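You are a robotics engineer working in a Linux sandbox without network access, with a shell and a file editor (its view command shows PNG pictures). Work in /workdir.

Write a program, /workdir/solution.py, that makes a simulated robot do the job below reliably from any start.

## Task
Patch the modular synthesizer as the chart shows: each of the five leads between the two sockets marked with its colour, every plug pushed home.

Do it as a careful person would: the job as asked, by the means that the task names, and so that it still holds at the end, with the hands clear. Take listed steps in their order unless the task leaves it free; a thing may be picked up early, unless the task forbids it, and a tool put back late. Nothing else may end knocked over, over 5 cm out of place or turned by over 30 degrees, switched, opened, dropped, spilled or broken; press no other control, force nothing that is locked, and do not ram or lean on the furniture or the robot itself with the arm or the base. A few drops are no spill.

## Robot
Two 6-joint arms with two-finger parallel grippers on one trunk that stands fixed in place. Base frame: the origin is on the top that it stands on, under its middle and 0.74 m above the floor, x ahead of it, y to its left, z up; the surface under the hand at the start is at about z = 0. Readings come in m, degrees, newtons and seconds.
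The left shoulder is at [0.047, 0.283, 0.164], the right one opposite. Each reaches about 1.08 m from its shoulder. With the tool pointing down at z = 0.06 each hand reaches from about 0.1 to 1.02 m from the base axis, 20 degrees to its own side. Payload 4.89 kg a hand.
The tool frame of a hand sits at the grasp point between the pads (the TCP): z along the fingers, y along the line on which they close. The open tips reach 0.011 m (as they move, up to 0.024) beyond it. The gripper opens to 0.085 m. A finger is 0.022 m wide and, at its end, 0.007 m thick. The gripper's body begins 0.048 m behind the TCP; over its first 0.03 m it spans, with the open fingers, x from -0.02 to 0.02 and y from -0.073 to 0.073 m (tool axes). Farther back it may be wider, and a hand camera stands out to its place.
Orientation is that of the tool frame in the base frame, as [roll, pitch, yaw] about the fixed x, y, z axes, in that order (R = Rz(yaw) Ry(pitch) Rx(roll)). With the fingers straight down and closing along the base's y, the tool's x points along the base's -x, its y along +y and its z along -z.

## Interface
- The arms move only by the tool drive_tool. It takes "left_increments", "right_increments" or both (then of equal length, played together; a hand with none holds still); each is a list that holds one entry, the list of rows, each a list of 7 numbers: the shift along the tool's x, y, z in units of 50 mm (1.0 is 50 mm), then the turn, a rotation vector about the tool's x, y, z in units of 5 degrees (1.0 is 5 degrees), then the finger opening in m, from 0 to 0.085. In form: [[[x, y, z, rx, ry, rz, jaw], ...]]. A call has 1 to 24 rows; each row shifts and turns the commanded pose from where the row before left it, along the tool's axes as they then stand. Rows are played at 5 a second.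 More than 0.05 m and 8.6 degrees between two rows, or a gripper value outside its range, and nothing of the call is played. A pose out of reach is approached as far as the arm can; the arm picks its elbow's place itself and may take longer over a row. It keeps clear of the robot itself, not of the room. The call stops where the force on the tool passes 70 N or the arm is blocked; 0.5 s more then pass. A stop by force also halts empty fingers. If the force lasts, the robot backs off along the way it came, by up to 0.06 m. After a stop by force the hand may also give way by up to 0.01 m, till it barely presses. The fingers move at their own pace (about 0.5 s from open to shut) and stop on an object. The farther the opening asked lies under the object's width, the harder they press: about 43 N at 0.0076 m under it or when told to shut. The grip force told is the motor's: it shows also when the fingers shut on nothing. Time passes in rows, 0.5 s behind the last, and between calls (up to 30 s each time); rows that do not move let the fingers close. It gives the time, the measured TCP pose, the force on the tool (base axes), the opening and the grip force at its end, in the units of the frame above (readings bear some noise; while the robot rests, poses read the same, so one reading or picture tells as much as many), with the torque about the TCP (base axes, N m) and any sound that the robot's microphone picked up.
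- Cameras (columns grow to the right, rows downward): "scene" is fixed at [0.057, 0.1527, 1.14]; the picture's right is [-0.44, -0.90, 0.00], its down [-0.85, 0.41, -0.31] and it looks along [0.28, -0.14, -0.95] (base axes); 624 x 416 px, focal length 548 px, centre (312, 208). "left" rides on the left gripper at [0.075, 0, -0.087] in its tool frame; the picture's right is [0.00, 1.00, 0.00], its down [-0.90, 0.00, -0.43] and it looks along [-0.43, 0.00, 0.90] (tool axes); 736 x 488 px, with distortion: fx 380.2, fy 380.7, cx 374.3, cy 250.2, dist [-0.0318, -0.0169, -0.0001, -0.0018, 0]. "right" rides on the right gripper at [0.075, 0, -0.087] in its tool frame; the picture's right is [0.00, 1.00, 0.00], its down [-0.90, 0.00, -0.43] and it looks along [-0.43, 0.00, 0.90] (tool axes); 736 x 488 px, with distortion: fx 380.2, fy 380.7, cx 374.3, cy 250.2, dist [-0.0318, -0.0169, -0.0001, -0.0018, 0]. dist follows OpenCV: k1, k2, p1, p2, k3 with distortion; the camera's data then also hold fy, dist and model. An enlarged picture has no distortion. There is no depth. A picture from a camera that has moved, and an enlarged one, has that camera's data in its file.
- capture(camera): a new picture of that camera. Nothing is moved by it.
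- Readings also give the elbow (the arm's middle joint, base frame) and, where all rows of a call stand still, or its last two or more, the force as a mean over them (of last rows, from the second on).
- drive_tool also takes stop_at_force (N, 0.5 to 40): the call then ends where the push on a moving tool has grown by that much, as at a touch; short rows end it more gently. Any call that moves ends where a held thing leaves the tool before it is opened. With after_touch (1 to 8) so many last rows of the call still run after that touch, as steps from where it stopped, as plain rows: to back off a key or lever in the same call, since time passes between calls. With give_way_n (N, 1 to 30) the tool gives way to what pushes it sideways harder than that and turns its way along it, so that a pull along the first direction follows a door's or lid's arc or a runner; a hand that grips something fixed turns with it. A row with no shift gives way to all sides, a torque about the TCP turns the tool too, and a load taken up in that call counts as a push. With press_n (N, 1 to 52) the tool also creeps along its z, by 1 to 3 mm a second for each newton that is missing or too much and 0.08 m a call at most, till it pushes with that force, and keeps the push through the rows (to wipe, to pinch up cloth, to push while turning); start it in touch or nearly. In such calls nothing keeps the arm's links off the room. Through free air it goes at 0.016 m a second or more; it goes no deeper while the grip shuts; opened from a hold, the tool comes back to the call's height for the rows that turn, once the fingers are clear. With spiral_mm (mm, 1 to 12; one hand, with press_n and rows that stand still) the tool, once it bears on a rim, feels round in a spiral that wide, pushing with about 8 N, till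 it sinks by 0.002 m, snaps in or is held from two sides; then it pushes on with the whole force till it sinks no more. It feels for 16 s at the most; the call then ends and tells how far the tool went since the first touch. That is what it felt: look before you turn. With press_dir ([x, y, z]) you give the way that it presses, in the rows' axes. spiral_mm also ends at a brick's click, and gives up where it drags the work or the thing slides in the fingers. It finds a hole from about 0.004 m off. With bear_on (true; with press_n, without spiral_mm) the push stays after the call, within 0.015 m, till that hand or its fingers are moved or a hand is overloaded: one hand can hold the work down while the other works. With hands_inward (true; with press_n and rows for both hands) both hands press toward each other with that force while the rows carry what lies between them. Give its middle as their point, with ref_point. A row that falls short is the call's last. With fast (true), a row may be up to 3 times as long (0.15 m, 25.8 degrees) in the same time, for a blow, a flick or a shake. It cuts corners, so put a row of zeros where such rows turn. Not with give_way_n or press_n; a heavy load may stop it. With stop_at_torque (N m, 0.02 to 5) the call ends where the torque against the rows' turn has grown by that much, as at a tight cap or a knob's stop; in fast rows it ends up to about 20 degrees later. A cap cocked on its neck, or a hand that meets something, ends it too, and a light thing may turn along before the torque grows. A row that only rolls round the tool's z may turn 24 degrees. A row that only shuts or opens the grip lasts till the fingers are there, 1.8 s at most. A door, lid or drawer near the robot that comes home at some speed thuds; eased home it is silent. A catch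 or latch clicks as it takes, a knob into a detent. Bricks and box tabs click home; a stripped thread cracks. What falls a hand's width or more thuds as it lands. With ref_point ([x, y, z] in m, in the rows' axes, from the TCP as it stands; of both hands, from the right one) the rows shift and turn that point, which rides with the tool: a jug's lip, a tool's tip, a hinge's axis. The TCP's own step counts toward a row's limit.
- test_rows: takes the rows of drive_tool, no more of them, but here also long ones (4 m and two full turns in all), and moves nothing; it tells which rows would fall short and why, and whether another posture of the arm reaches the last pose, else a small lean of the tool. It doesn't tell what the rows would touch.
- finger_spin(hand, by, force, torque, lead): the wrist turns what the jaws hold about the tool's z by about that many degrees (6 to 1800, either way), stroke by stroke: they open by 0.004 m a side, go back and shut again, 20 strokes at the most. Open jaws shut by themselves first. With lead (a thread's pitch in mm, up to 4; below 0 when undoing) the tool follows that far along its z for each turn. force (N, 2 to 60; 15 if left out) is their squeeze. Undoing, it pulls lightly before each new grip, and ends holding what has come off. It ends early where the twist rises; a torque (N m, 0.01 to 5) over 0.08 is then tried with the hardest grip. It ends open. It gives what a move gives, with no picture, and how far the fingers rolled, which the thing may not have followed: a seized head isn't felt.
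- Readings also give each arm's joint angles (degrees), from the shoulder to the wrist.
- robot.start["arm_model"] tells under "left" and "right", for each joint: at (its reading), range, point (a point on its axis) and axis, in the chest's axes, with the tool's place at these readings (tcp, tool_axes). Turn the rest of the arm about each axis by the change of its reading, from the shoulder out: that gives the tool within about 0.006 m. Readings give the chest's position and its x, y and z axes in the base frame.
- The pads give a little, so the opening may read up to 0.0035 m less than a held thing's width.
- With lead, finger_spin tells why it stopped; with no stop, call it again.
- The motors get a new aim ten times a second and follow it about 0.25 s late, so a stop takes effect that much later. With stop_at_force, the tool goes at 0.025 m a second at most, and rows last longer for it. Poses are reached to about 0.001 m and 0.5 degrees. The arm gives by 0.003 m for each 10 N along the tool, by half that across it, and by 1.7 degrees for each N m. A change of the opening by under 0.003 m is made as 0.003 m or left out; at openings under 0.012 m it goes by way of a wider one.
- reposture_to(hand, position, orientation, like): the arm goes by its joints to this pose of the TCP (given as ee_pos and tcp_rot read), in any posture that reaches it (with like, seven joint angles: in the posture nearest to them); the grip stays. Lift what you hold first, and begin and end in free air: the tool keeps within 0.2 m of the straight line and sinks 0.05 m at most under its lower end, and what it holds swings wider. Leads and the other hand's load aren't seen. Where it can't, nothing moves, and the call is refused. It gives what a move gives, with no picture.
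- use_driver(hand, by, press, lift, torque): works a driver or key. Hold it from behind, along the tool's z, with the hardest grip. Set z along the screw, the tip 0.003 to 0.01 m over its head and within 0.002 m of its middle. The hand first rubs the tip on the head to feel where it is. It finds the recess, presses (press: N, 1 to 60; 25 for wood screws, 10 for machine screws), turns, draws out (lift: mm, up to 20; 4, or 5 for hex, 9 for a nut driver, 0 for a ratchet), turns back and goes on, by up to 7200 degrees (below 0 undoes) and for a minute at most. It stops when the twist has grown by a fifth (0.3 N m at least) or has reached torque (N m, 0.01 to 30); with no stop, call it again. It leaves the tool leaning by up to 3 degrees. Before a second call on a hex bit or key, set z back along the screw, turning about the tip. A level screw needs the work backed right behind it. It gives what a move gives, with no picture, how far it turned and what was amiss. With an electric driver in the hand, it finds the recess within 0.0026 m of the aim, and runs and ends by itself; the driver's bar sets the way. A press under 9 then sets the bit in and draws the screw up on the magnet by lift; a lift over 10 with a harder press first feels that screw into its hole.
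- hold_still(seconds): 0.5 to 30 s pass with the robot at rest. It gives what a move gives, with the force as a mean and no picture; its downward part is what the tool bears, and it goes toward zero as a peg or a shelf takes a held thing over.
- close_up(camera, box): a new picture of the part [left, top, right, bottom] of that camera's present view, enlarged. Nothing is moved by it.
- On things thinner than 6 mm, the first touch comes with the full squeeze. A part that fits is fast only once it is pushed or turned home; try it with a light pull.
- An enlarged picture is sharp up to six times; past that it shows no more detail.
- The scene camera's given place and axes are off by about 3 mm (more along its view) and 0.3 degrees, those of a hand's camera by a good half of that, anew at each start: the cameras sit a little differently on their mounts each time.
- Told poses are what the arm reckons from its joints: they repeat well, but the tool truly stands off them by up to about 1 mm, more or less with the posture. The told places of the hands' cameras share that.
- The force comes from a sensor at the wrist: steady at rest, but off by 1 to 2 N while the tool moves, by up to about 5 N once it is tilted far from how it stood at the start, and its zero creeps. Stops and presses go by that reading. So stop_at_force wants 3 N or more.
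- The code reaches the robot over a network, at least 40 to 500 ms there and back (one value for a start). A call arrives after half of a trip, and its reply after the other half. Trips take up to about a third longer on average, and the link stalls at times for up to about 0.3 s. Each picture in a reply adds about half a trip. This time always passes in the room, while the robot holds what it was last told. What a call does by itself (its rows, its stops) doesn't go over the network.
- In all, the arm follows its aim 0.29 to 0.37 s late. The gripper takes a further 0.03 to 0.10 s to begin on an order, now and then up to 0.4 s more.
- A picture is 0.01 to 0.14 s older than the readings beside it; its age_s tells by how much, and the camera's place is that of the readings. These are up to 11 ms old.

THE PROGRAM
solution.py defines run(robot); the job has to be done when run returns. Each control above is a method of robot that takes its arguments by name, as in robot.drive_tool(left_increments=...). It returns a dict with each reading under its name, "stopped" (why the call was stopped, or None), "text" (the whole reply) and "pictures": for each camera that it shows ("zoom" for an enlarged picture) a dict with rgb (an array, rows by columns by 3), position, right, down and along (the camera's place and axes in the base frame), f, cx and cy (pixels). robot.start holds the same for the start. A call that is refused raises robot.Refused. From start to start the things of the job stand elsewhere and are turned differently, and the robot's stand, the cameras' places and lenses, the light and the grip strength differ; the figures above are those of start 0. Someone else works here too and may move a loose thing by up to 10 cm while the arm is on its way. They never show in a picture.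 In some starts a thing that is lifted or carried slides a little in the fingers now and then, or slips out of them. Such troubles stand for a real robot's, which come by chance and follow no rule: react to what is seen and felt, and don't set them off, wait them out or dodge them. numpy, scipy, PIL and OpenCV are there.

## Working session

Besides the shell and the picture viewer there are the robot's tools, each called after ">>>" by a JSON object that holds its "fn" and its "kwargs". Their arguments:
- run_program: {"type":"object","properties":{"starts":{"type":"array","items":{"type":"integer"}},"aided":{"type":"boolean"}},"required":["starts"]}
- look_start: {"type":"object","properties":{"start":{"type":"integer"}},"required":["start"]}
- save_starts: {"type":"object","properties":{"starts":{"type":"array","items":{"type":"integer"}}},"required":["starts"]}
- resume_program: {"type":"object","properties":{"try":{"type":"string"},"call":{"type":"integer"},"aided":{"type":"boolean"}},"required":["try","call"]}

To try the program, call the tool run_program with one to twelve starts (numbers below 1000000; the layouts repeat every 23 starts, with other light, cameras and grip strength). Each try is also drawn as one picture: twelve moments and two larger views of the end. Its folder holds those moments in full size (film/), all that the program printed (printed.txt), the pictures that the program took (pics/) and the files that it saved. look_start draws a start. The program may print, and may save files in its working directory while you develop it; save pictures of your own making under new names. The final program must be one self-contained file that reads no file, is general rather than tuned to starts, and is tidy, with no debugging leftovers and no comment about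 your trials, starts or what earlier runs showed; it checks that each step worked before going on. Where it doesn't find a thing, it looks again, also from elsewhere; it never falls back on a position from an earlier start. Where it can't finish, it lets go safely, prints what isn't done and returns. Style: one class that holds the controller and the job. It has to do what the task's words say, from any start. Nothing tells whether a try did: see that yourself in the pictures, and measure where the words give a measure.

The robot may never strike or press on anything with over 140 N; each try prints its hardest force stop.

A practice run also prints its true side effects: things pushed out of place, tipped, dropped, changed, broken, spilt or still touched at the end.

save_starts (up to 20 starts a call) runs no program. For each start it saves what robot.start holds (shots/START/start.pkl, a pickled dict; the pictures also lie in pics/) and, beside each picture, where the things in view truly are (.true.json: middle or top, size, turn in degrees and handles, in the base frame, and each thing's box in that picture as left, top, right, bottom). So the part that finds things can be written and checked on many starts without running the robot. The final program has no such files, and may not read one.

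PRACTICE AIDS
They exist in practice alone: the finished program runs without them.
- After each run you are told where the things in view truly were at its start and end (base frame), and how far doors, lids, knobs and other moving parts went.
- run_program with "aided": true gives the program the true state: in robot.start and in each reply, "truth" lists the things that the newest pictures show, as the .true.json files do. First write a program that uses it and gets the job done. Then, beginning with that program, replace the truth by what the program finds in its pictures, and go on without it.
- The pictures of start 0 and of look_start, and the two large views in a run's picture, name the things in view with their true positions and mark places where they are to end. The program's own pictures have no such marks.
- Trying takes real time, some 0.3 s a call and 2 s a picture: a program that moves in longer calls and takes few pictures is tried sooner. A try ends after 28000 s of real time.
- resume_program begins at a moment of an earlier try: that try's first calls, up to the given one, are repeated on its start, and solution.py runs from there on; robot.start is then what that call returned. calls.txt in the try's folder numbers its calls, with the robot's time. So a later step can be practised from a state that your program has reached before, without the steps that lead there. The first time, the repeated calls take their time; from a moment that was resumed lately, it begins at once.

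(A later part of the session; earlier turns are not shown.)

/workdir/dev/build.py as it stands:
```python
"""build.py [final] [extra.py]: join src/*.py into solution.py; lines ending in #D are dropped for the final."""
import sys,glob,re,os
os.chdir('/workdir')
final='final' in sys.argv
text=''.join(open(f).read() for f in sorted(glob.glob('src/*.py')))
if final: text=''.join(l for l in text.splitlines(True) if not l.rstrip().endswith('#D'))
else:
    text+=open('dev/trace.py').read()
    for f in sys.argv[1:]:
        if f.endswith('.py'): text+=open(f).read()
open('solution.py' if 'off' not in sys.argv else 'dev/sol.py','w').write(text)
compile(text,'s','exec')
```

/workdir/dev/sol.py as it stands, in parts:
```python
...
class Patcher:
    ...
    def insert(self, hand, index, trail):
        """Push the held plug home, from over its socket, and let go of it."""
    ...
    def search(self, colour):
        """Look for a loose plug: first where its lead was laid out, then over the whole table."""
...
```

View /workdir/pics/m.png

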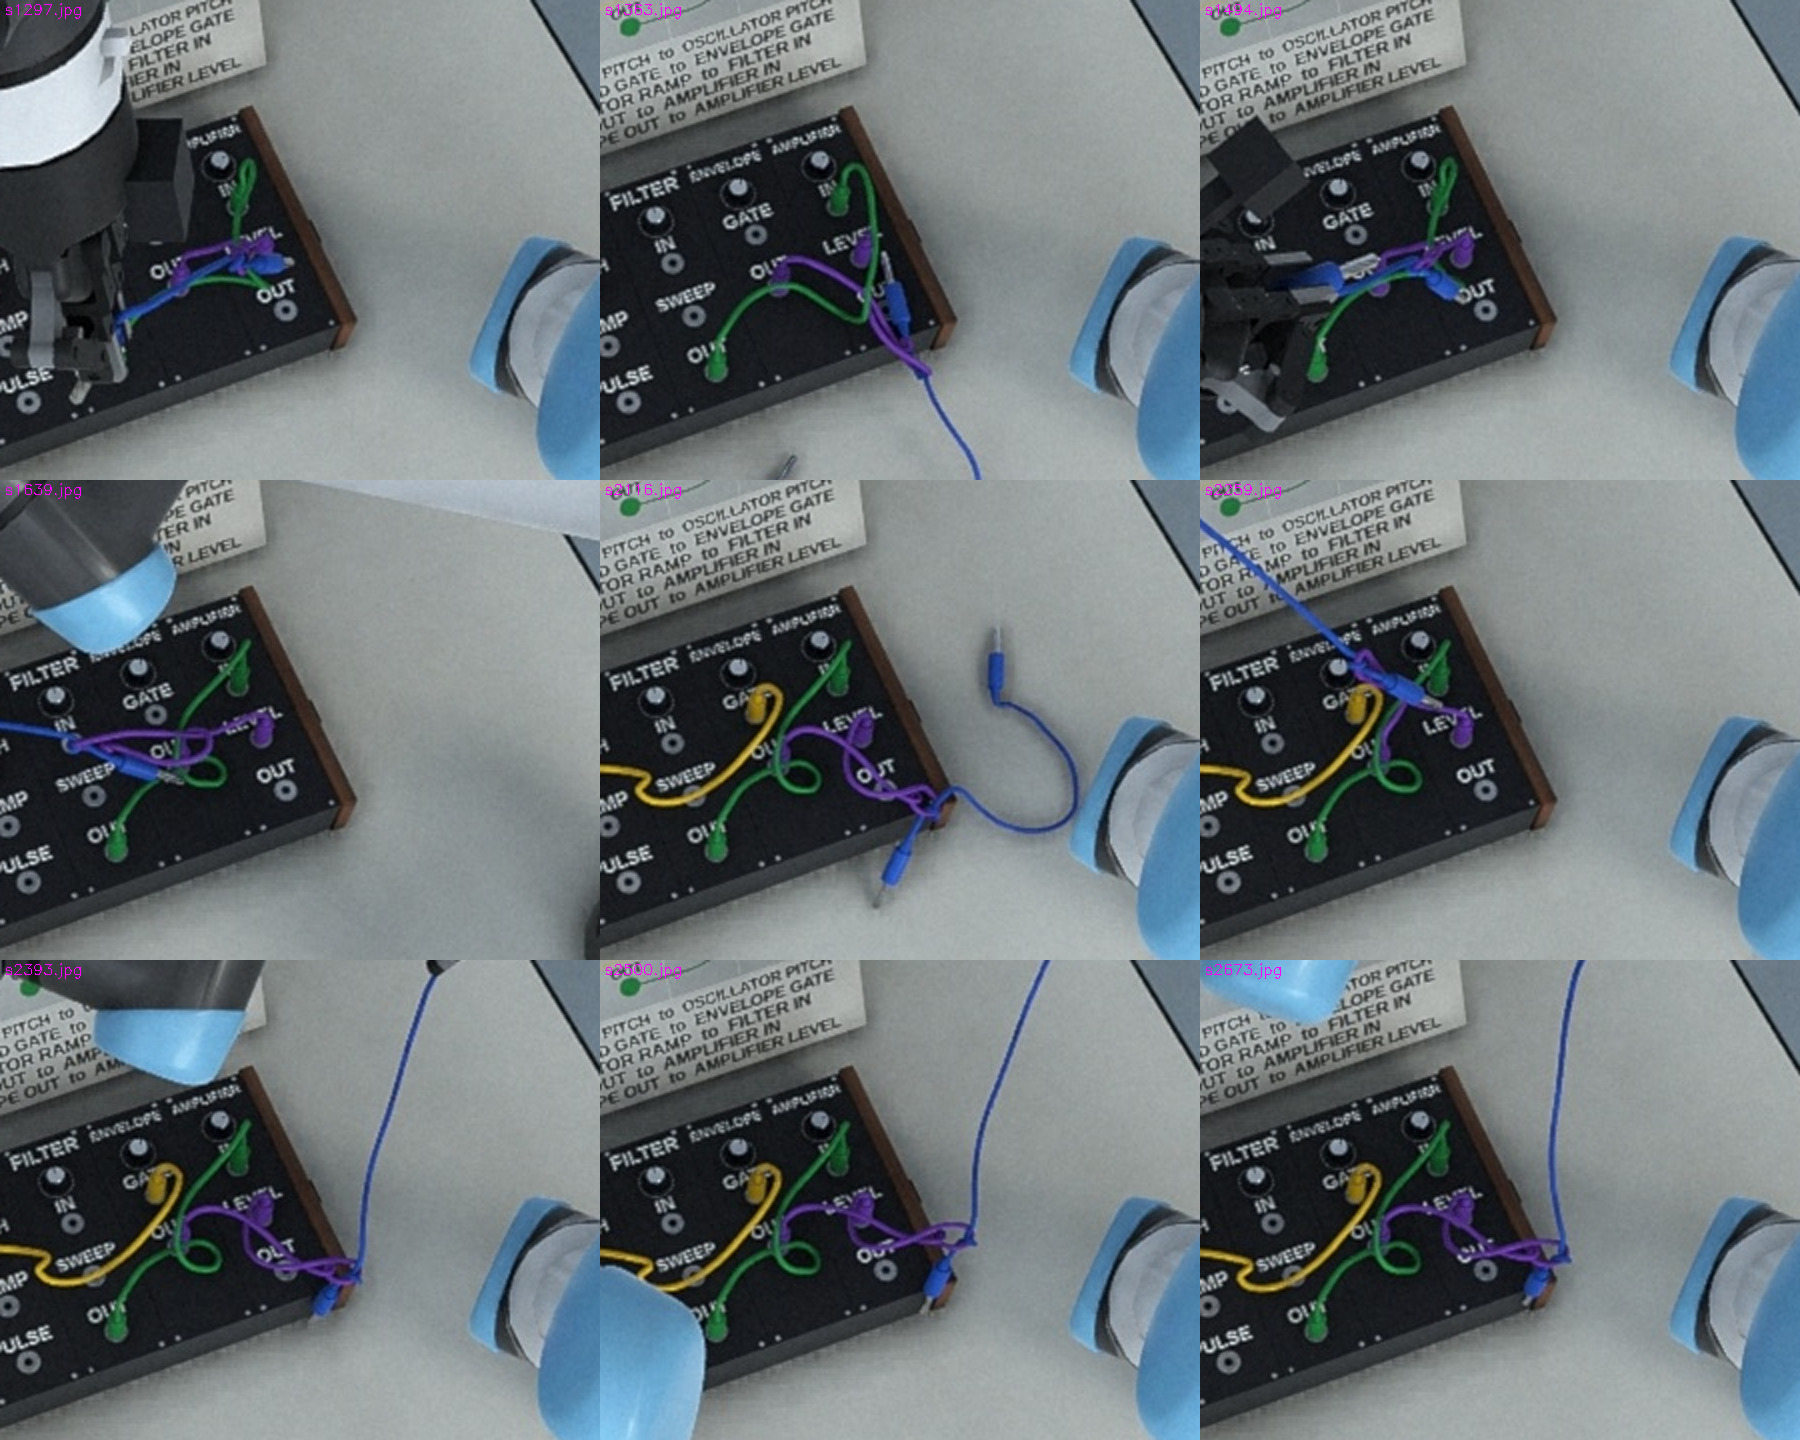

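```bash
cd /workdir; for d in runs/*_start*; do n=${d##*start}; n=${n%%[^0-9]*}; if [ $((n%23)) = 15 ] && [ -f $d/log.txt ]; then echo "== $d $(cat $d/printed.txt | tail -1 | cut -c1-100) end $(tail -1 $d/log.txt | cut -c1-8) setbacks $(grep -c SETBACK $d/log.txt)"; grep -E "PICK .*(blue|purple)" $d/log.txt | head -4 | sed -E 's/ +/ /g' | cut -c1-70; fi; done
```

```text
== runs/051_start15 10 end 1521.0   setbacks 0
 314.5 PICK left purple [ 437.02 -275.32 7. ] [0.21 0.98 0. ]
 448.4 PICK right purple [ 434.57 -383.53 7. ] [ 0.01 -1. 0. ]
 873.4 PICK right blue [ 232.75 -313.54 7. ] [-0.07 -1. -0. ]
1035.4 PICK left blue [450.35 246.46 1.97] [ 0.27 0.68 -0.69]
== runs/055_start153 8 end 4963.8   setbacks 89
 344.1 PICK left purple [ 436.97 -276.29 7. ] [0.22 0.98 0. ]
 515.5 PICK right purple [ 466.49 -378.79 7. ] [ 0.31 -0.95 0. ]
 782.3 PICK right purple [ 326.57 -368.01 7. ] [-0.77 -0.64 -0. ]
1268.5 PICK right blue [ 121.9 -153.1 7. ] [-0.99 0.11 0. ]
== runs/055_start38 10 end 1577.9   setbacks 0
 322.3 PICK left purple [ 438.7 -275.57 7. ] [0.21 0.98 0. ]
 489.9 PICK right purple [ 498.3 -258.97 7. ] [0.97 0.24 0. ]
 941.6 PICK right blue [ 296.78 -333.55 3.72] [-0.65 -0.73 -0.21]
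1104.4 PICK left blue [499.65 260.19 7. ] [0.21 0.98 0. ]
== runs/055_start61 10 end 2542.4   setbacks 10
 315.6 PICK left purple [ 438.33 -275.33 7. ] [0.21 0.98 0. ]
 445.2 PICK right purple [ 469.85 -375.82 7. ] [ 0.32 -0.95 0. ]
 876.6 PICK right blue [ 256.15 -282.68 0.24] [ 0.03 -0.92 -0.4 ]
 953.0 PICK right blue [ 314.2 -334.98 10.26] [ 0. -0.99 -0.17]
== runs/055_start84 8 end 5264.2   setbacks 52
 456.4 PICK left purple [ 437.74 -275.9 7. ] [0.21 0.98 0. ]
 608.5 PICK right purple [ 527.21 -330.1 7. ] [ 0.74 -0.67 0. ]
1127.4 PICK right blue [ 251.34 -298.19 2.02] [-0.73 -0.59 -0.35]
1205.2 PICK right blue [ 237.01 -252.83 7. ] [-0.92 -0.39 -0. ]
```

```bash
cd /workdir; cat src/4_pictures.py
```

```text
    # ------------------------------------------------------------------ pictures

    def snap(self, hand):
        return self.develop(hand, self.robot.capture(camera=hand)["pictures"][hand])

    def develop(self, hand, picture):
        """Turn a picture into a view: free of distortion and colour cast, with what may hide things in it."""
        f, cx, cy = picture["f"], picture["cx"], picture["cy"]
        lens = np.array([[f, 0, cx], [0, f, cy], [0, 0, 1]])
        taken = np.array([[f, 0, cx], [0, picture.get("fy", f), cy], [0, 0, 1]])
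        distortion = np.array(picture.get("dist", np.zeros(5)), float)
        rgb = cv2.undistort(np.asarray(picture["rgb"], np.float32), taken, distortion, None, lens)
        if hand not in self.white:
            pixels = cv2.blur(rgb, (5, 5))[::4, ::4].reshape(-1, 3)
            value = pixels.max(axis=1)
            grey = pixels[(pixels.min(axis=1) > 0.6 * value) & (value > np.median(value)) & (value < 250)]
            cast = np.median(grey / grey.mean(axis=1, keepdims=True), axis=0)
            self.white[hand] = (cast * min(1, np.median(grey) / BRIGHTNESS)).astype(np.float32)
        axes = Rotation.from_matrix(np.array([picture[key] for key in ("right", "down", "along")])).as_matrix()
        state = self.state(hand)
        eye = state.place - self.mount[hand][6:] + state.axes @ CAMERA
        view = Record(hand=hand, rgb=cv2.GaussianBlur(rgb / self.white[hand], (0, 0), 0.7), f=f, lens=lens,
                      centre=np.array([cx, cy]), told=(eye, axes),
                      fingers=[box for side in HANDS for box in self.finger_boxes(side)], tints={})
        self.mount_view(view, self.mount[hand])
        self.dump(view)  #D
        return view

    @staticmethod
    def mount_view(view, mount):
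        """Correct a view's pose by its camera's shift and turn on the mount, and by its arm's offset."""
        eye, axes = view.told
        view.eye = eye + mount[:3] @ axes + mount[6:]
        view.axes = Rotation.from_rotvec(mount[3:6]).as_matrix() @ axes

    @staticmethod
    def project(view, points):
        local = (points - view.eye) @ view.axes.T
        return view.centre + view.f * local[..., :2] / np.maximum(local[..., 2:], 1e-3)

    @staticmethod
    def rays(view, pixels):
        return unit((np.asarray(pixels) - view.centre) / view.f @ view.axes[:2] + view.axes[2])

    def on_plane(self, view, pixels, point, normal=UP):
        rays = self.rays(view, pixels)
        return view.eye + rays * ((point - view.eye) @ normal / (rays @ normal))[..., None]

    def triangulate(self, sightings):
        """The point nearest to the rays of (view, pixel) pairs, and how far the worst ray misses it."""
        rays = [(view.eye, self.rays(view, pixel)) for view, pixel in sightings]
        across = [np.eye(3) - np.outer(ray, ray) for _, ray in rays]
        point = np.linalg.solve(sum(across) + 1e-9 * np.eye(3), sum(m @ eye for m, (eye, _) in zip(across, rays)))
        return point, max(norm(m @ (point - eye)) for m, (eye, _) in zip(across, rays))

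    @staticmethod
    def sample(image, pixels):
        return map_coordinates(image, [pixels[..., 1], pixels[..., 0]], order=1, cval=0.0)

    def visible(self, view, points):
        pixels = self.project(view, points)
        seen = np.all((pixels > 3) & (pixels < np.array(view.rgb.shape[1::-1]) - 4), axis=-1)
        for box in view.fingers + ([self.case] if self.case else []):
            seen &= ~box_hides(box, view.eye, points)
        return seen

    @staticmethod
    def tint(view, colour):
        """How strongly each pixel shows the colour, and the mask of the pixels that have it."""
        if colour not in view.tints:
            red, green, blue = cv2.split(view.rgb)
            a, b, hue = red - (green + blue) / 2, (green - blue) * 0.866, np.radians(HUES[colour])
            along, across = a * np.cos(hue) + b * np.sin(hue), b * np.cos(hue) - a * np.sin(hue)
            strength = np.maximum(along - 1.5 * np.abs(across), 0).astype(np.float32)
            mask = strength > 0.3 * np.maximum(np.maximum(red, green), blue) + 4
            view.tints[colour] = Record(strength=strength, mask=mask.astype(np.float32))
        return view.tints[colour]

    def sharpened(self, view, colour):
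        """The view with a colour's mask cut back to its ridges, which parts plugs and cables that lie side by side."""
        tint = self.tint(view, colour)
        ridges = tint.strength > 0.7 * cv2.dilate(tint.strength, np.ones((5, 5)))
        tints = view.tints | {colour: Record(strength=tint.strength, mask=tint.mask * ridges)}
        return Record(**vars(view) | {"tints": tints})

    def other_lead(self, view, colour, pixels):
        """Whether a lead of another colour shows at these pixels, and so may hide this one."""
        return sum(self.sample(self.tint(view, name).mask, pixels) for name in HUES if name != colour) > 0.5

    def blobs(self, view, colour, thickness):
        """Patches of a colour that are thicker than so many pixels (a number, or one for each pixel)."""
        mask = cv2.morphologyEx(self.tint(view, colour).mask.astype(np.uint8), cv2.MORPH_CLOSE, np.ones((3, 3)))
        depth = cv2.distanceTransform(mask, cv2.DIST_L2, cv2.DIST_MASK_PRECISE)
        count, labels = cv2.connectedComponents((2 * depth - 1 > thickness).astype(np.uint8))
        found = []
        for label in range(1, count):
            rows, columns = np.nonzero(labels == label)
            radius = depth[rows, columns].max()
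            pixels = np.column_stack([columns, rows])
            middle = np.average(pixels, axis=0, weights=depth[rows, columns] ** 2)
            seeds = []
            for index in np.argsort(norm(pixels - middle) / 20 - depth[rows, columns]):
                seed = Record(pixel=pixels[index], radius=depth[rows[index], columns[index]])
                if seed.radius > 0.75 * radius and all(norm(seed.pixel - old.pixel) > old.radius for old in seeds):
                    seeds.append(seed)
            found.append(Record(pixel=middle, radius=radius, reach=norm(pixels - middle).max(), seeds=seeds))
        return found

    # ------------------------------------------------------------------ finding the synthesizer and the chart

    def find_rings(self, view, height):
        """Pixels of the sockets in a view: bright rings round a dark hole, on a dark panel."""
        step, corner, size = 0.001, np.array([0.0, -0.5, height]), (750, 1000)
        to_view = view.lens @ view.axes @ np.column_stack([step * AHEAD, step * LEFT, corner - view.eye])
        plan = cv2.warpPerspective(view.rgb.min(axis=2), to_view, size, flags=cv2.INTER_LINEAR | cv2.WARP_INVERSE_MAP,
                                   borderValue=255)

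        def around(radius):
            shifts = [np.round(radius / step * heading(angle)[:2]).astype(int) for angle in np.arange(12) * np.pi / 6]
            return np.sort([np.roll(plan, shift, axis=(0, 1)) for shift in shifts], axis=0)

        ring, outside = around(0.0065)[2], around(0.0108)[9]
        score = cv2.blur((ring - np.maximum(outside, cv2.blur(plan, (3, 3)))) / (ring + 20), (3, 3))
        rows, columns = np.nonzero((score == cv2.dilate(score, np.ones((21, 21)))) & (score > 0.15))
        offsets = np.stack(np.meshgrid(*[np.arange(-5, 5.1, 0.25)] * 2), axis=-1).reshape(-1, 2)
        offsets = offsets[norm(offsets) < 4.6]
        holes = []
        for middle in np.column_stack([columns, rows]).astype(float):
            for _ in range(5):
                grey = self.sample(plan, middle + offsets)
                dark = np.clip(np.percentile(grey, 55) - grey, 0, None) + 1e-6
                middle = middle + dark @ offsets / dark.sum()
            holes.append(corner + step * np.append(middle, 0))
        return self.project(view, np.reshape(holes, (-1, 3)))

    def measure_panel(self, views):
        """Fit the sockets, and the cameras' true places on their mounts, to the rings that the views agree on."""
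        tracks = []
        for view in views:
            for pixel in self.find_rings(view, CASE_HEIGHT):
                point = self.on_plane(view, pixel, CASE_HEIGHT * UP)
                near = [track for track in tracks if norm(track.point - point) < 0.015]
                if not near:
                    tracks.append(Record(point=point, sightings=[]))
                (near or tracks[-1:])[0].sightings.append((view, pixel))
        tracks = [track for track in tracks
                  if len(track.sightings) >= max(2, 0.6 * sum(self.visible(view, track.point) for view in views))
                  and self.triangulate(track.sightings)[1] < 0.008]
        tracks = [track for track in tracks
                  if not any(norm(track.point - other.point) < 0.035 and len(other.sightings) > len(track.sightings)
                             for other in tracks)]
        if len(tracks) < 2 * len(HUES):
            return False

        def unpack(values):
            points = np.column_stack([values[19:].reshape(-1, 2), np.full(len(tracks), values[18])])
            return {"left": values[:9], "right": values[9:18]}, points

        def misfit(values):
            mounts, points = unpack(values)
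            for view in views:
                self.mount_view(view, mounts[view.hand])
            errors = [(self.project(view, point) - pixel) / 0.5
                      for track, point in zip(tracks, points) for view, pixel in track.sightings]
            return np.concatenate(errors + [values[:18] / np.tile(np.repeat([0.0015, 0.003, 0.0005], 3), 2)])

        first = np.concatenate([np.zeros(18), [CASE_HEIGHT]] + [track.point[:2] for track in tracks])
        fit = least_squares(misfit, first, loss="soft_l1", x_scale=0.001)
        self.log("panel", len(tracks), "rms", np.sqrt(np.mean(misfit(fit.x) ** 2)) * 0.5, fit.x[:19] * 1000)  #D
        self.mount, self.sockets = unpack(fit.x)
        steps = np.array([b - a for a, b in itertools.combinations(self.sockets, 2)])
        angles = np.arctan2(steps[:, 1], steps[:, 0])
        trial = np.radians(np.arange(-30, 30, 0.1))
        yaw = trial[np.argmax(np.exp(20 * (np.cos(4 * (angles - trial[:, None])) - 1)) @ norm(steps))]
        axes = spin(UP, yaw)
        local = self.sockets @ axes
        low = local.min(axis=0) * [1, 1, 0] - [CASE_FRONT, CASE_SIDE, 0]
        high = local.max(axis=0) * [1, 1, 0] + [CASE_BACK, CASE_SIDE, CASE_HEIGHT]
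        self.case = Record(middle=axes @ (low + high) / 2, axes=axes, half=(high - low) / 2)
        last_row = self.sockets[local[:, 0] > local[:, 0].max() - 0.01]
        knobs = last_row + axes[:, 0] * KNOB_BEHIND + 0.004 * UP
        brackets = [level(self.case.middle) + sign * axes[:, 1] * (self.case.half[1] + 0.007) - 0.006 * UP
                    for sign in (1, -1)]
        self.bumps = np.array([[*point, 0.015] for point in (*knobs, *brackets)])
        return True

    def read_chart(self, views):
        """Find the chart's coloured dots in two views and lay their pattern over the sockets."""
        dots = []
        for colour in HUES:
            rounds = [[blob for blob in self.blobs(view, colour, 7) if blob.reach < blob.radius - 2] for view in views]
            for a, b in itertools.product(*rounds):
                point, miss = self.triangulate([(views[0], a.pixel), (views[1], b.pixel)])
                if miss < 0.002 and 0.03 < point[2] < CHART_HEIGHT and point[0] > self.case.middle[0]:
                    dots.append((colour, point))
        points = np.reshape([point for _, point in dots], (-1, 3))
        self.log("dots", len(dots))  #D
        if len(dots) < 2 * len(HUES):
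            return False
        planes = [(a, unit(cross(b - a, c - a))) for a, b, c in itertools.combinations(points, 3)
                  if norm(cross(b - a, c - a)) > 0.002]
        planes = [(a, normal) for a, normal in planes if abs(normal[1]) < 0.6]
        if not planes:
            return False
        on_sheet = max((np.abs((points - a) @ normal) < 0.004 for a, normal in planes), key=np.sum)
        colours, points = [colour for (colour, _), keep in zip(dots, on_sheet) if keep], points[on_sheet]
        if any(colours.count(colour) != 2 for colour in HUES):
            return False
        origin = points.mean(axis=0)
        normal = np.linalg.svd(points - origin)[2][2]
        sheet = frame(normal * -np.sign(normal[0]), UP)
        drawn = (points - origin) @ sheet[:, :2]
        real = ((self.sockets - self.case.middle) @ self.case.axes)[:, :2]

        best = None
        for scale in itertools.product(np.arange(0.5, 1.6, 0.05), repeat=2):
            for anchor in real:
                nearest = norm(((drawn - drawn[0]) / scale + anchor)[:, None] - real).argmin(axis=1)
                if len(set(nearest)) < len(drawn) or (best and np.array_equal(nearest, best.nearest)):
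                    continue
                plane = np.column_stack([real, np.ones(len(real))])
                mapping = np.linalg.lstsq(plane[nearest], drawn, rcond=None)[0]
                if norm(plane[nearest] @ mapping - drawn).max() > 0.005 or np.abs(mapping[[0, 1], [1, 0]]).max() > 0.1:
                    continue
                spare = origin + np.delete(plane, nearest, axis=0) @ mapping @ sheet[:, :2].T
                grey = views[0].rgb.mean(axis=2)
                hole, paper = (self.sample(grey, self.project(views[0], spare + shift * sheet[:, 1]))
                               for shift in (0, 0.012))
                marked = np.sum(hole < 0.75 * paper)
                if not best or marked > best.marked:
                    best = Record(nearest=nearest, marked=marked, middle=origin + sheet[:, 1] * mapping[2, 1])
        if not best:
            return False
        self.patch = {colour: [int(i) for i, name in zip(best.nearest, colours) if name == colour] for colour in HUES}
        foot = best.middle - sheet[:, 0] * best.middle[2] / sheet[2, 0]
        half = np.array([CHART_HEIGHT / sheet[2, 0] / 2, CHART_WIDTH / 2, 0.1])
        self.chart = Record(middle=foot + sheet @ (half * [1, 0, -1]), axes=sheet, half=half)
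        self.wall = (foot + sheet[:, 0] * 2 * half[0])[0] + 0.02
        return True

    # ------------------------------------------------------------------ finding plugs

    def outline(self, view, plug):
        """Points on the edge of a plug's barrel and tail as the view sees it, and directions out of that edge."""
        towards = view.eye - point_on(plug, BARREL_MIDDLE)
        near = unit(towards - plug.axis * (towards @ plug.axis))
        across = cross(plug.axis, near)
        points, outward = [], []
        stations = [(s, BARREL_RADIUS) for s in np.linspace(PIN_END + 0.003, BARREL_END - 0.003, 6)]
        if abs(unit(towards) @ plug.axis) < 0.75:
            stations += [(BARREL_END + 0.006, 0.0039), (BARREL_END + 0.009, 0.0035)]
        for side in (across, -across):
            for station, radius in stations:
                points.append(point_on(plug, station) + radius * side)
                outward.append(side)
            for station, sign in ((PIN_END, 1), (BARREL_END, -1)):
                rim = point_on(plug, station)
                facing = unit(view.eye - rim) @ plug.axis * sign
                bulge = -near if facing > 0 else near
                angles = (52, 62) if sign < 0 else (35, 45, 55) if facing > 0 else (8, 24, 40)
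                for angle in np.radians(angles):
                    radial = np.cos(angle) * bulge + np.sin(angle) * side
                    tangent = cross(plug.axis, radial)
                    normal = unit(cross(tangent, view.eye - rim))
                    points.append(rim + BARREL_RADIUS * radial)
                    outward.append(normal * np.sign(normal @ (radial + sign * plug.axis)))
        return np.array(points), np.array(outward)

    def edges(self, view, colour, plug, search):
        """Where the colour really ends near the points of a plug's outline that are in sight."""
        points, outward = self.outline(view, plug)
        seen = self.visible(view, points) & self.visible(view, points + 0.001 * outward)
        points, outward = points[seen], outward[seen]
        pixels = self.project(view, points)
        normals = unit(self.project(view, points + 0.0005 * outward) - pixels)
        reach = max(search * view.f / norm(view.eye - plug.tip), 2.0) + 1
        offsets = np.arange(-reach, reach + 0.01, 0.25)
        probes = pixels[:, None] + offsets[:, None] * normals[:, None]
        tint = self.tint(view, colour)
        strength = self.sample(tint.strength, probes)
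        fall = -gaussian_filter1d(strength, 2, axis=1, order=1, mode="nearest") * 4
        fall *= self.sample(tint.mask, probes - 2 * normals[:, None]) > 0.5
        peak, each = np.argmax(fall, axis=1), np.arange(len(points))
        good = fall[each, peak] > 0.08 * strength.max(axis=1) + 1.5
        good &= (peak > 1) & (peak < len(offsets) - 2)
        good &= self.sample(tint.mask, probes[each, peak] + 3.5 * normals) < 0.5
        borders = np.where(good[:, None], probes[each, peak], pixels)
        clear = ~np.any([self.other_lead(view, colour, borders + out * normals) for out in (1.5, 3)], axis=0)
        good &= clear
        return Record(points=points[good], ends=np.sign(np.round(outward[good] @ plug.axis, 3)), normals=normals[good],
                      pixels=borders[good], expected=clear.sum())

    def fit_plug(self, views, colour, guess, spread=(0.01, 0.01, 0.01, 0.5, 0.5), sideways=None, search=0.005):
        """Move a guessed plug till its outline lies on the edges in the views; None if there are hardly any.

        The spread tells how far off the guess may be: shifted lengthwise, sideways and across; turned sideways
        and across. Sideways is level unless given. Shading draws the edges in, which is fitted along.
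        """
        pivot = point_on(guess, BARREL_MIDDLE)
        sideways = cross(guess.axis, UP) + 1e-6 * LEFT if sideways is None else sideways
        axes = frame(guess.axis, sideways)[:, [2, 0, 1]]
        prior = np.array([*spread, 0.5, 0.001])

        def placed(values):
            axis = unit(guess.axis + axes[:, 1:] @ values[3:5])
            return Record(tip=pivot + axes @ values[:3] + axis * BARREL_MIDDLE, axis=axis)

        def errors(values, plug, found):
            moved = placed(values)
            turn = frame(plug.axis, sideways) @ frame(moved.axis, sideways).T
            points = [(edge.points - plug.tip - np.outer(edge.ends * values[6], plug.axis)) @ turn + moved.tip
                      for edge in found]
            return values[5] - EDGE_INSET + np.concatenate([
                np.sum((self.project(view, part) - edge.pixels) * edge.normals, axis=1)
                for view, part, edge in zip(views, points, found)])

        values = np.zeros(7)
        for reach in (search, search, search / 2, 0.0018, 0.0015):
            plug = placed(values)
            found = [self.edges(view, colour, plug, reach) for view in views]
            if sum(len(edge.points) for edge in found) < 6:
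                return None
            for _ in range(4):
                error = errors(values, plug, found)
                slope = np.array([errors(values + step, plug, found) - error for step in 1e-5 * np.eye(7)]).T / 1e-5
                weight = 2 / (1 + (error / (reach * 600)) ** 2)
                values = values - np.linalg.solve(slope.T * weight @ slope + np.diag(prior ** -2.0),
                                                  slope.T @ (weight * error) + values / prior ** 2)
        counts = np.cumsum([len(edge.points) for edge in found])
        close = np.split(np.abs(errors(values, plug, found)) < 1.5, counts[:-1])
        plug = placed(values)
        plug.support = min(int(part.sum()) for part in close)
        plug.match = min((part.sum() + 1) / (edge.expected + 1) for part, edge in zip(close, found))
        plug.foot = sum(int(np.sum(part & (edge.ends > 0))) for part, edge in zip(close, found))
        plug.inset = values[5:] * [1, 1000]  #D
        return plug

    def find_cable(self, views, colour):
        """Stretches of cable that lie straight and alone on the table, each given as a pin that would lie there."""
        rows, columns = np.nonzero(self.tint(views[0], colour).mask)
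        points = self.on_plane(views[0], np.column_stack([columns, rows]), CABLE_RADIUS * UP)
        points = points[self.sample(self.tint(views[1], colour).mask, self.project(views[1], points)) > 0.5]
        stretches = []
        for point in points[np.unique(np.round(points / 0.012), axis=0, return_index=True)[1]]:
            near = points[norm(points - point) < 0.018]
            middle = near.mean(axis=0)
            _, spread, directions = np.linalg.svd((near - middle) / np.sqrt(len(near)), full_matrices=False)
            around = middle + 0.014 * np.array([heading(angle) for angle in np.arange(0, 2 * np.pi, 0.1)])
            if (spread[0] > 0.009 and spread[1] < CABLE_RADIUS
                    and not self.other_lead(views[0], colour, self.project(views[0], around)).any()):
                axis = directions[0]
                stretches.append(Record(tip=level(middle) + 0.0125 * axis + BARREL_RADIUS * UP, axis=axis))
        return stretches

    def likeness(self, views, colour, middle, axes):
        """For each axis, how much the views look like a plug with this barrel middle that points that way."""
        score = np.zeros(len(axes))
        for view in views:
            mask = self.tint(view, colour).mask
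            across = unit(np.cross(axes, view.eye - middle))
            for stations, sideways, weight in (((0.031, 0.037, 0.051, 0.057), (-0.0045, 0, 0.0045), 1.0),
                                               ((0.032, 0.044, 0.056), (-0.010, 0.010), -0.5),
                                               ((0.065, 0.070, 0.076), (0,), 0.4),
                                               ((0.068,), (-0.007, 0.007), -0.2),
                                               ((0.008, 0.014, 0.020), (0,), -0.4)):
                points = np.array([middle + (BARREL_MIDDLE - station) * axes + offset * across
                                   for station in stations for offset in sideways])
                pixels = self.project(view, points)
                shown = np.where(self.visible(view, points), self.sample(mask, pixels), 0.5)
                shown = np.maximum(shown, 0.5 * self.other_lead(view, colour, pixels) * (weight > 0))
                score += weight * shown.mean(axis=0)
        return score / len(views)

    def find_plugs(self, views, colour):
        """The plugs of a colour that two views both show, the most certain first."""
        seeds = []
        for view in views:
            rows, columns = np.indices(view.rgb.shape[:2])
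            sink = ((columns - view.centre[0]) * view.axes[0, 2] + (rows - view.centre[1]) * view.axes[1, 2]
                    + view.f * view.axes[2, 2])
            per_metre = np.maximum(-sink, 0.3 * view.f) / max(view.eye[2] - 0.02, 0.05)
            seeds.append([seed for blob in self.blobs(view, colour, 0.009 * per_metre) for seed in blob.seeds])
        index = np.arange(400) + 0.5
        rise = 1 - index / 200
        directions = np.column_stack([np.sqrt(1 - rise ** 2) * wave(2.39996 * index) for wave in (np.cos, np.sin)]
                                     + [rise])

        def on_chart(middle):
            return self.chart and box_distance(self.chart, middle) < (0.003 if middle[2] < 0.02 else 0.012)

        guesses = []
        for a, b in itertools.product(*seeds):
            middle, miss = self.triangulate([(views[0], a.pixel), (views[1], b.pixel)])
            sizes = [seed.radius * ((middle - view.eye) @ view.axes[2]) / view.f for seed, view in zip((a, b), views)]
            if (miss < 0.003 and -0.03 < middle[2] < 0.4 and 0.005 < min(sizes) and max(sizes) < 0.012
                    and not on_chart(middle)):
                score = self.likeness(views, colour, middle, directions) - 0.1 * np.abs(rise)
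                guesses.append((score.max(), middle, directions[np.argmax(score)]))

        def known(middle):
            return any(norm(self.project(view, middle) - self.project(view, point_on(other, BARREL_MIDDLE)))
                       < 0.011 * view.f / norm(middle - view.eye) for other in plugs for view in views)

        plugs = []
        for _, middle, axis in sorted(guesses, key=lambda guess: -guess[0])[:12]:
            guess = Record(tip=middle + axis * BARREL_MIDDLE, axis=axis)
            plug = not known(middle) and self.fit_plug(views, colour, guess)
            if plug:
                middle = point_on(plug, BARREL_MIDDLE)
                score, reverse = self.likeness(views, colour, middle, np.array([plug.axis, -plug.axis]))
                self.log("  cand", colour, middle * 1000, plug.axis, score, reverse, plug.match, plug.support, plug.inset)  #D
                if (plug.match > 0.4 and score > max(reverse + 0.15, 0.8) and score + plug.match > 1.7
                        and plug.support > 5 and middle[2] > 0 and not on_chart(middle) and not known(middle)):
                    plugs.append(plug)
        return plugs
```

```bash
cd /workdir; cat src/5_looking.py; cat dev/e6.py; ls shots | head -40
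```

```text
    # ------------------------------------------------------------------ looking

    def snap_from(self, hand, place, axes):
        """A view from this pose, or from the nearest one that is free."""
        shifts = [np.array(shift) for shift in itertools.product((0, -0.03, -0.06), (0, -0.03, 0.03), (0, 0.04))]
        poses = [(10 * norm(shift), place + shift, axes) for shift in shifts]
        self.travel(self.reachable(hand, poses, JAW_OPEN), {hand: JAW_OPEN})
        return self.snap(hand)

    def in_sight(self, state, target):
        eye = state.place + state.axes @ CAMERA
        links, palm = self.spheres(self.state(OTHER[state.hand]))
        body = np.vstack([*links, palm, *self.spheres(state)[0][:3]])
        return (np.all(segment_distance(eye, target, body[:, :3]) > body[:, 3] + 0.005)
                and not any(box_hides(box, eye, target) for box in (self.case, self.chart, POLE) if box))

    def stereo(self, hand, target, facing, distance, slant=0.0):
        """Two views of a place from side by side, if possible with the camera on the facing side of the hand."""
        poses = []
        for yaw, lean, farther in itertools.product(np.radians(np.arange(0, 360, 20)), (0, 0.3, -0.3, 0.55), (0, 0.07)):
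            side = heading(yaw)
            axes = frame(-UP * np.cos(lean) - side * np.sin(lean), side)
            poses.append((0.3 * angle_between(side, unit(level(facing))) + abs(lean - slant) + 5 * farther,
                          target - axes[:, 2] * (distance + farther) - axes[:, 1] * 0.2 * distance, axes))

        def options():
            for option in self.reachable(hand, poses, JAW_OPEN):
                first = option.goals[hand]
                option.second = self.shifted(first, first.axes[:, 1] * 0.4 * distance)
                if (option.second and np.abs(option.second.joints - first.joints).max() < 0.8
                        and self.clearance({hand: option.second}, None, {hand: JAW_OPEN}, True) >= MARGIN
                        and self.in_sight(first, target) and self.in_sight(option.second, target)):
                    yield option

        second = self.travel(options(), {hand: JAW_OPEN}).second
        views = [self.snap(hand)]
        self.glide(second, step=0.04)
        return views + [self.snap(hand)]

    def free_plugs(self, views, colour):
        """The plugs of a colour in the views that are neither in a socket nor in a hand."""
        plugs = self.find_plugs(views, colour)
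        for plug, index in itertools.product(plugs, set(self.missing(colour)) & set(self.trails)):
            offset = plug.tip - self.sockets[index]
            if plug.axis[2] < -0.95 and norm(level(offset)) < 0.006 and offset[2] < 0:
                self.filled[index], self.proud[index] = colour, max(offset[2] + PIN_END, 0)
        taken = [self.sockets[index] + (0.016 + self.proud.get(index, 0)) * UP
                 for index, name in self.filled.items() if name == colour]
        taken += [point_on(self.plug_in(self.state(hand)), BARREL_MIDDLE) for hand in HANDS if self.held[hand]]
        plugs = [plug for plug in plugs if all(norm(point_on(plug, BARREL_MIDDLE) - point) > 0.02 for point in taken)]
        return [self.rest(views, colour, plug) for plug in plugs[:2]]

    def note_plugs(self, views):
        """Note where the loose plugs lie; each time that a lead has failed, it is looked for in the other way."""
        for colour in HUES:
            if self.missing(colour):
                shown = [self.sharpened(view, colour) if self.failures[colour] % 2 else view for view in views]
                plugs = self.free_plugs(shown, colour)
                unseen = [old for old in self.loose[colour]
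                          if not all(self.visible(view, point_on(old, BARREL_MIDDLE)) for view in views)]
                self.loose[colour] = (plugs + unseen)[:2]

    def survey(self):
        """Measure the panel with both cameras, read the chart and note where the leads lie."""
        down = frame(-UP, -AHEAD)
        panel_views, chart_views = [], []
        self.park("right")
        for hand in HANDS:
            side = SIDE[hand] * LEFT
            for spot in ((0.33, 0), (0.3, 0.2), (0.3, -0.2), (0.42, 0), (0.22, 0)):
                view = self.snap_from(hand, np.array([*spot, 0.33]), down)
                rings = self.on_plane(view, self.find_rings(view, CASE_HEIGHT), CASE_HEIGHT * UP)
                if len(rings) >= 2 * len(HUES):
                    break
            else:
                raise RuntimeError("the synthesizer's sockets were not found")
            middle = np.median(rings, axis=0)
            panel_views += [view, self.snap_from(hand, middle + 0.03 * side + 0.2 * UP, frame(-UP, side)),
                            self.snap_from(hand, middle + 0.04 * AHEAD + 0.15 * UP, frame(-UP - 0.45 * AHEAD, -AHEAD)),
                            self.snap_from(hand, middle - 0.03 * side + 0.2 * UP, frame(-UP, -side))]
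            chart_views.append(self.snap_from(hand, middle * LEFT + 0.06 * side + [0.4, 0, 0.35],
                                              frame(0.7 * AHEAD - UP, -AHEAD)))
            if hand == "left":
                self.park(hand)
        if not self.measure_panel(panel_views):
            raise RuntimeError("the synthesizer's sockets could not be measured")
        for view in chart_views:
            self.mount_view(view, self.mount[view.hand])
        others = itertools.product((0.33, 0.42), (0, 0.1, -0.1), (0.5, 0.9))
        while not self.read_chart(chart_views):
            x, y, lean = next(others, (None, None, None))
            if x is None:
                raise RuntimeError("the chart could not be read")
            chart_views = [self.snap_from("right", np.array([x, y + shift, 0.36]), frame(lean * AHEAD - UP, -AHEAD))
                           for shift in (-0.05, 0.05)]
        self.log("patch", self.patch, "wall", self.wall, self.sockets.T * 1000)  #D
        for hand in ("right", "left"):
            side = SIDE[hand] * LEFT
            self.note_plugs(self.stereo(hand, level(self.case.middle) + 0.28 * side, side, 0.33))
            self.park(hand)
        self.log("loose", {c: [(p.tip * 1000).round() for p in ps] for c, ps in self.loose.items()})  #D

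    def hand_for(self, place):
        return "left" if place[1] > self.case.middle[1] else "right"

    def missing(self, colour):
        return [index for index in self.patch[colour] if index not in self.filled]

    def unfinished(self, colour):
        return any(index not in self.filled or index in self.proud for index in self.patch[colour])

def run(robot):
    import traceback
    p=Patcher(robot); t=_time.time()
    try: p.run()
    except Exception as e: print(repr(e)[:200]); p.log(traceback.format_exc())
    print(len(p.filled))
0
1
10
11
2
2300
2301
2302
2303
2304
2305
2306
2307
2308
2309
2310
2311
2323
2324
2325
2326
2327
2328
2329
2330
2331
2332
2333
2334
2346
2347
2348
2349
2350
2351
2352
2353
2354
2355
2356
```

```bash
cd /workdir; ls runs | grep -E '^(04[4-9]|05)' | tr '\n' ' '; echo; grep -E "snap|loose|order" runs/053_start138/log.txt | head -24 | cut -c1-150; ls runs/053_start138 | grep pkl | head -3; cat dev/resume.py | head -40
```

```text
044_start115 044_start116 044_start117 044_start118 044_start119 044_start120 044_start121 044_start122 044_start123 044_start74 044_start97 045_start122 046_start122 047_start122 048_start122 049_start122 050_start122 051_start12 051_start13 051_start14 051_start15 051_start16 051_start17 051_start18 051_start19 051_start20 051_start21 051_start22 052_start14 053_start138 053_start139 053_start140 053_start141 053_start142 053_start143 053_start144 053_start145 053_start146 053_start147 053_start148 054_start149 054_start150 054_start151 054_start152 054_start153 054_start154 054_start155 054_start156 054_start157 054_start158 054_start159 054_start160 055_start150 055_start153 055_start159 055_start160 055_start35 055_start38 055_start45 055_start61 055_start84 
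   6.5 snap v001_l
  10.4 snap v002_l
  14.3 snap v003_l
  18.2 snap v004_l
  22.4 snap v005_l
  30.6 snap v006_r
  34.7 snap v007_r
  38.6 snap v008_r
  42.5 snap v009_r
  46.6 snap v010_r
  52.7 snap v011_r
  54.8 snap v012_r
  69.2 snap v013_l
  71.3 snap v014_l
  79.9 loose {'red': [array([182., 109.,   7.]), array([229., 103.,   7.])], 'yellow': [array([261., 207.,   7.]), array([308., 198.,   7.])], 'green'
  79.9 order [(0.19, 'red'), (0.66, 'yellow'), (0.45, 'green'), (0.57, 'blue'), (0.09, 'purple')]
  87.5 snap v015_l
  89.2 snap v016_l
  93.4 snap v017_l
 106.9 snap v018_r
 108.7 snap v019_r
 139.4 snap v020_r
 160.7 snap v021_r
 170.4 order [(0.19, 'red'), (0.64, 'yellow'), (0.07, 'green'), (0.57, 'blue'), (-2, 'purple')]
v001_l.pkl
v002_l.pkl
v003_l.pkl
"""resume.py RUN VIEWNUM 'python code using p' : solution.py that restores the state at that picture; prints the call number"""
import sys,glob,base64,pickle,subprocess,re,zlib
sys.path.insert(0,'/workdir/dev')
run,n,code=sys.argv[1],int(sys.argv[2]),sys.argv[3]
v,keep=pickle.load(open(glob.glob(f'/workdir/runs/{run}/v{n:03d}_*.pkl')[0],'rb'))
s=int(re.search(r'start(\d+)',run).group(1))
start=keep.pop('start',None) or {k:v for k,v in pickle.load(open(f'/workdir/shots/{s}/start.pkl','rb')).items() if k!='pictures'}
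blob=base64.b64encode(zlib.compress(pickle.dumps((start,keep)))).decode()
body='\n'.join('        '+l for l in code.splitlines())
open('/tmp/res.py','w').write(f'''
def run(robot):
    import traceback,base64,zlib
    start,keep=_pickle.loads(zlib.decompress(base64.b64decode("{blob}")))
    p=Patcher(Record(start=start)); p.robot=robot; vars(p).update(keep); _N[0]={n}; _START.update(start)
    try:
{body}
    except Exception as e: print(repr(e)[:200]); p.log(traceback.format_exc())
    print(p.filled)
''')
subprocess.run(['python3','/workdir/dev/build.py','/tmp/res.py'])
caps=[l for l in open(f'/workdir/runs/{run}/calls.txt') if 'capture' in l]
first=int(re.search(r'v(\d+)_',sorted(glob.glob(f'/workdir/runs/{run}/v*.pkl'))[0]).group(1))
print(caps[n-1][:80] if len(caps)>=n else ('rel',caps[n-first][:80]))
```

```bash
cd /workdir; cat > dev/lay.py <<'E'
import glob,re,pickle,cv2,numpy as np,sys
sys.path.insert(0,'dev')
from sol import *
runs={}
for d in sorted(glob.glob('runs/05[135]_start*'))+sorted(glob.glob('runs/044_start*')):
    n=int(re.search(r'start(\d+)',d).group(1))
    if glob.glob(d+'/v014_*.pkl'): runs.setdefault(n%23,d)
print(runs)
tiles=[]
for l,d in sorted(runs.items()):
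    log=open(d+'/log.txt').read().split(' loose ')[0]
    names=re.findall(r'snap (v\d+_.)',log)[-4:]
    row=[]
    for nm in (names[2],names[0]):
        im=cv2.imread(f'{d}/{nm}.jpg'); im=cv2.resize(im[:380,80:680],None,fx=.53,fy=.53,interpolation=cv2.INTER_AREA)
        cv2.putText(im,f'{l} {nm}',(4,14),0,0.5,(255,0,255),1); row.append(im)
    tiles+=row
while len(tiles)%6: tiles.append(np.zeros_like(tiles[0]))
cv2.imwrite('pics/m.png',np.vstack([np.hstack(tiles[i:i+6]) for i in range(0,len(tiles),6)]))
E
python3 dev/build.py off; dev/py dev/lay.py; python3 dev/build.py final
```

```text
{12: 'runs/051_start12', 13: 'runs/051_start13', 14: 'runs/051_start14', 15: 'runs/051_start15', 16: 'runs/051_start16', 17: 'runs/051_start17', 18: 'runs/051_start18', 19: 'runs/051_start19', 20: 'runs/051_start20', 21: 'runs/051_start21', 22: 'runs/051_start22', 0: 'runs/053_start138', 1: 'runs/053_start139', 2: 'runs/053_start140', 3: 'runs/053_start141', 4: 'runs/053_start142', 5: 'runs/053_start143', 6: 'runs/053_start144', 7: 'runs/053_start145', 8: 'runs/053_start146', 9: 'runs/053_start147', 10: 'runs/053_start148'}
```

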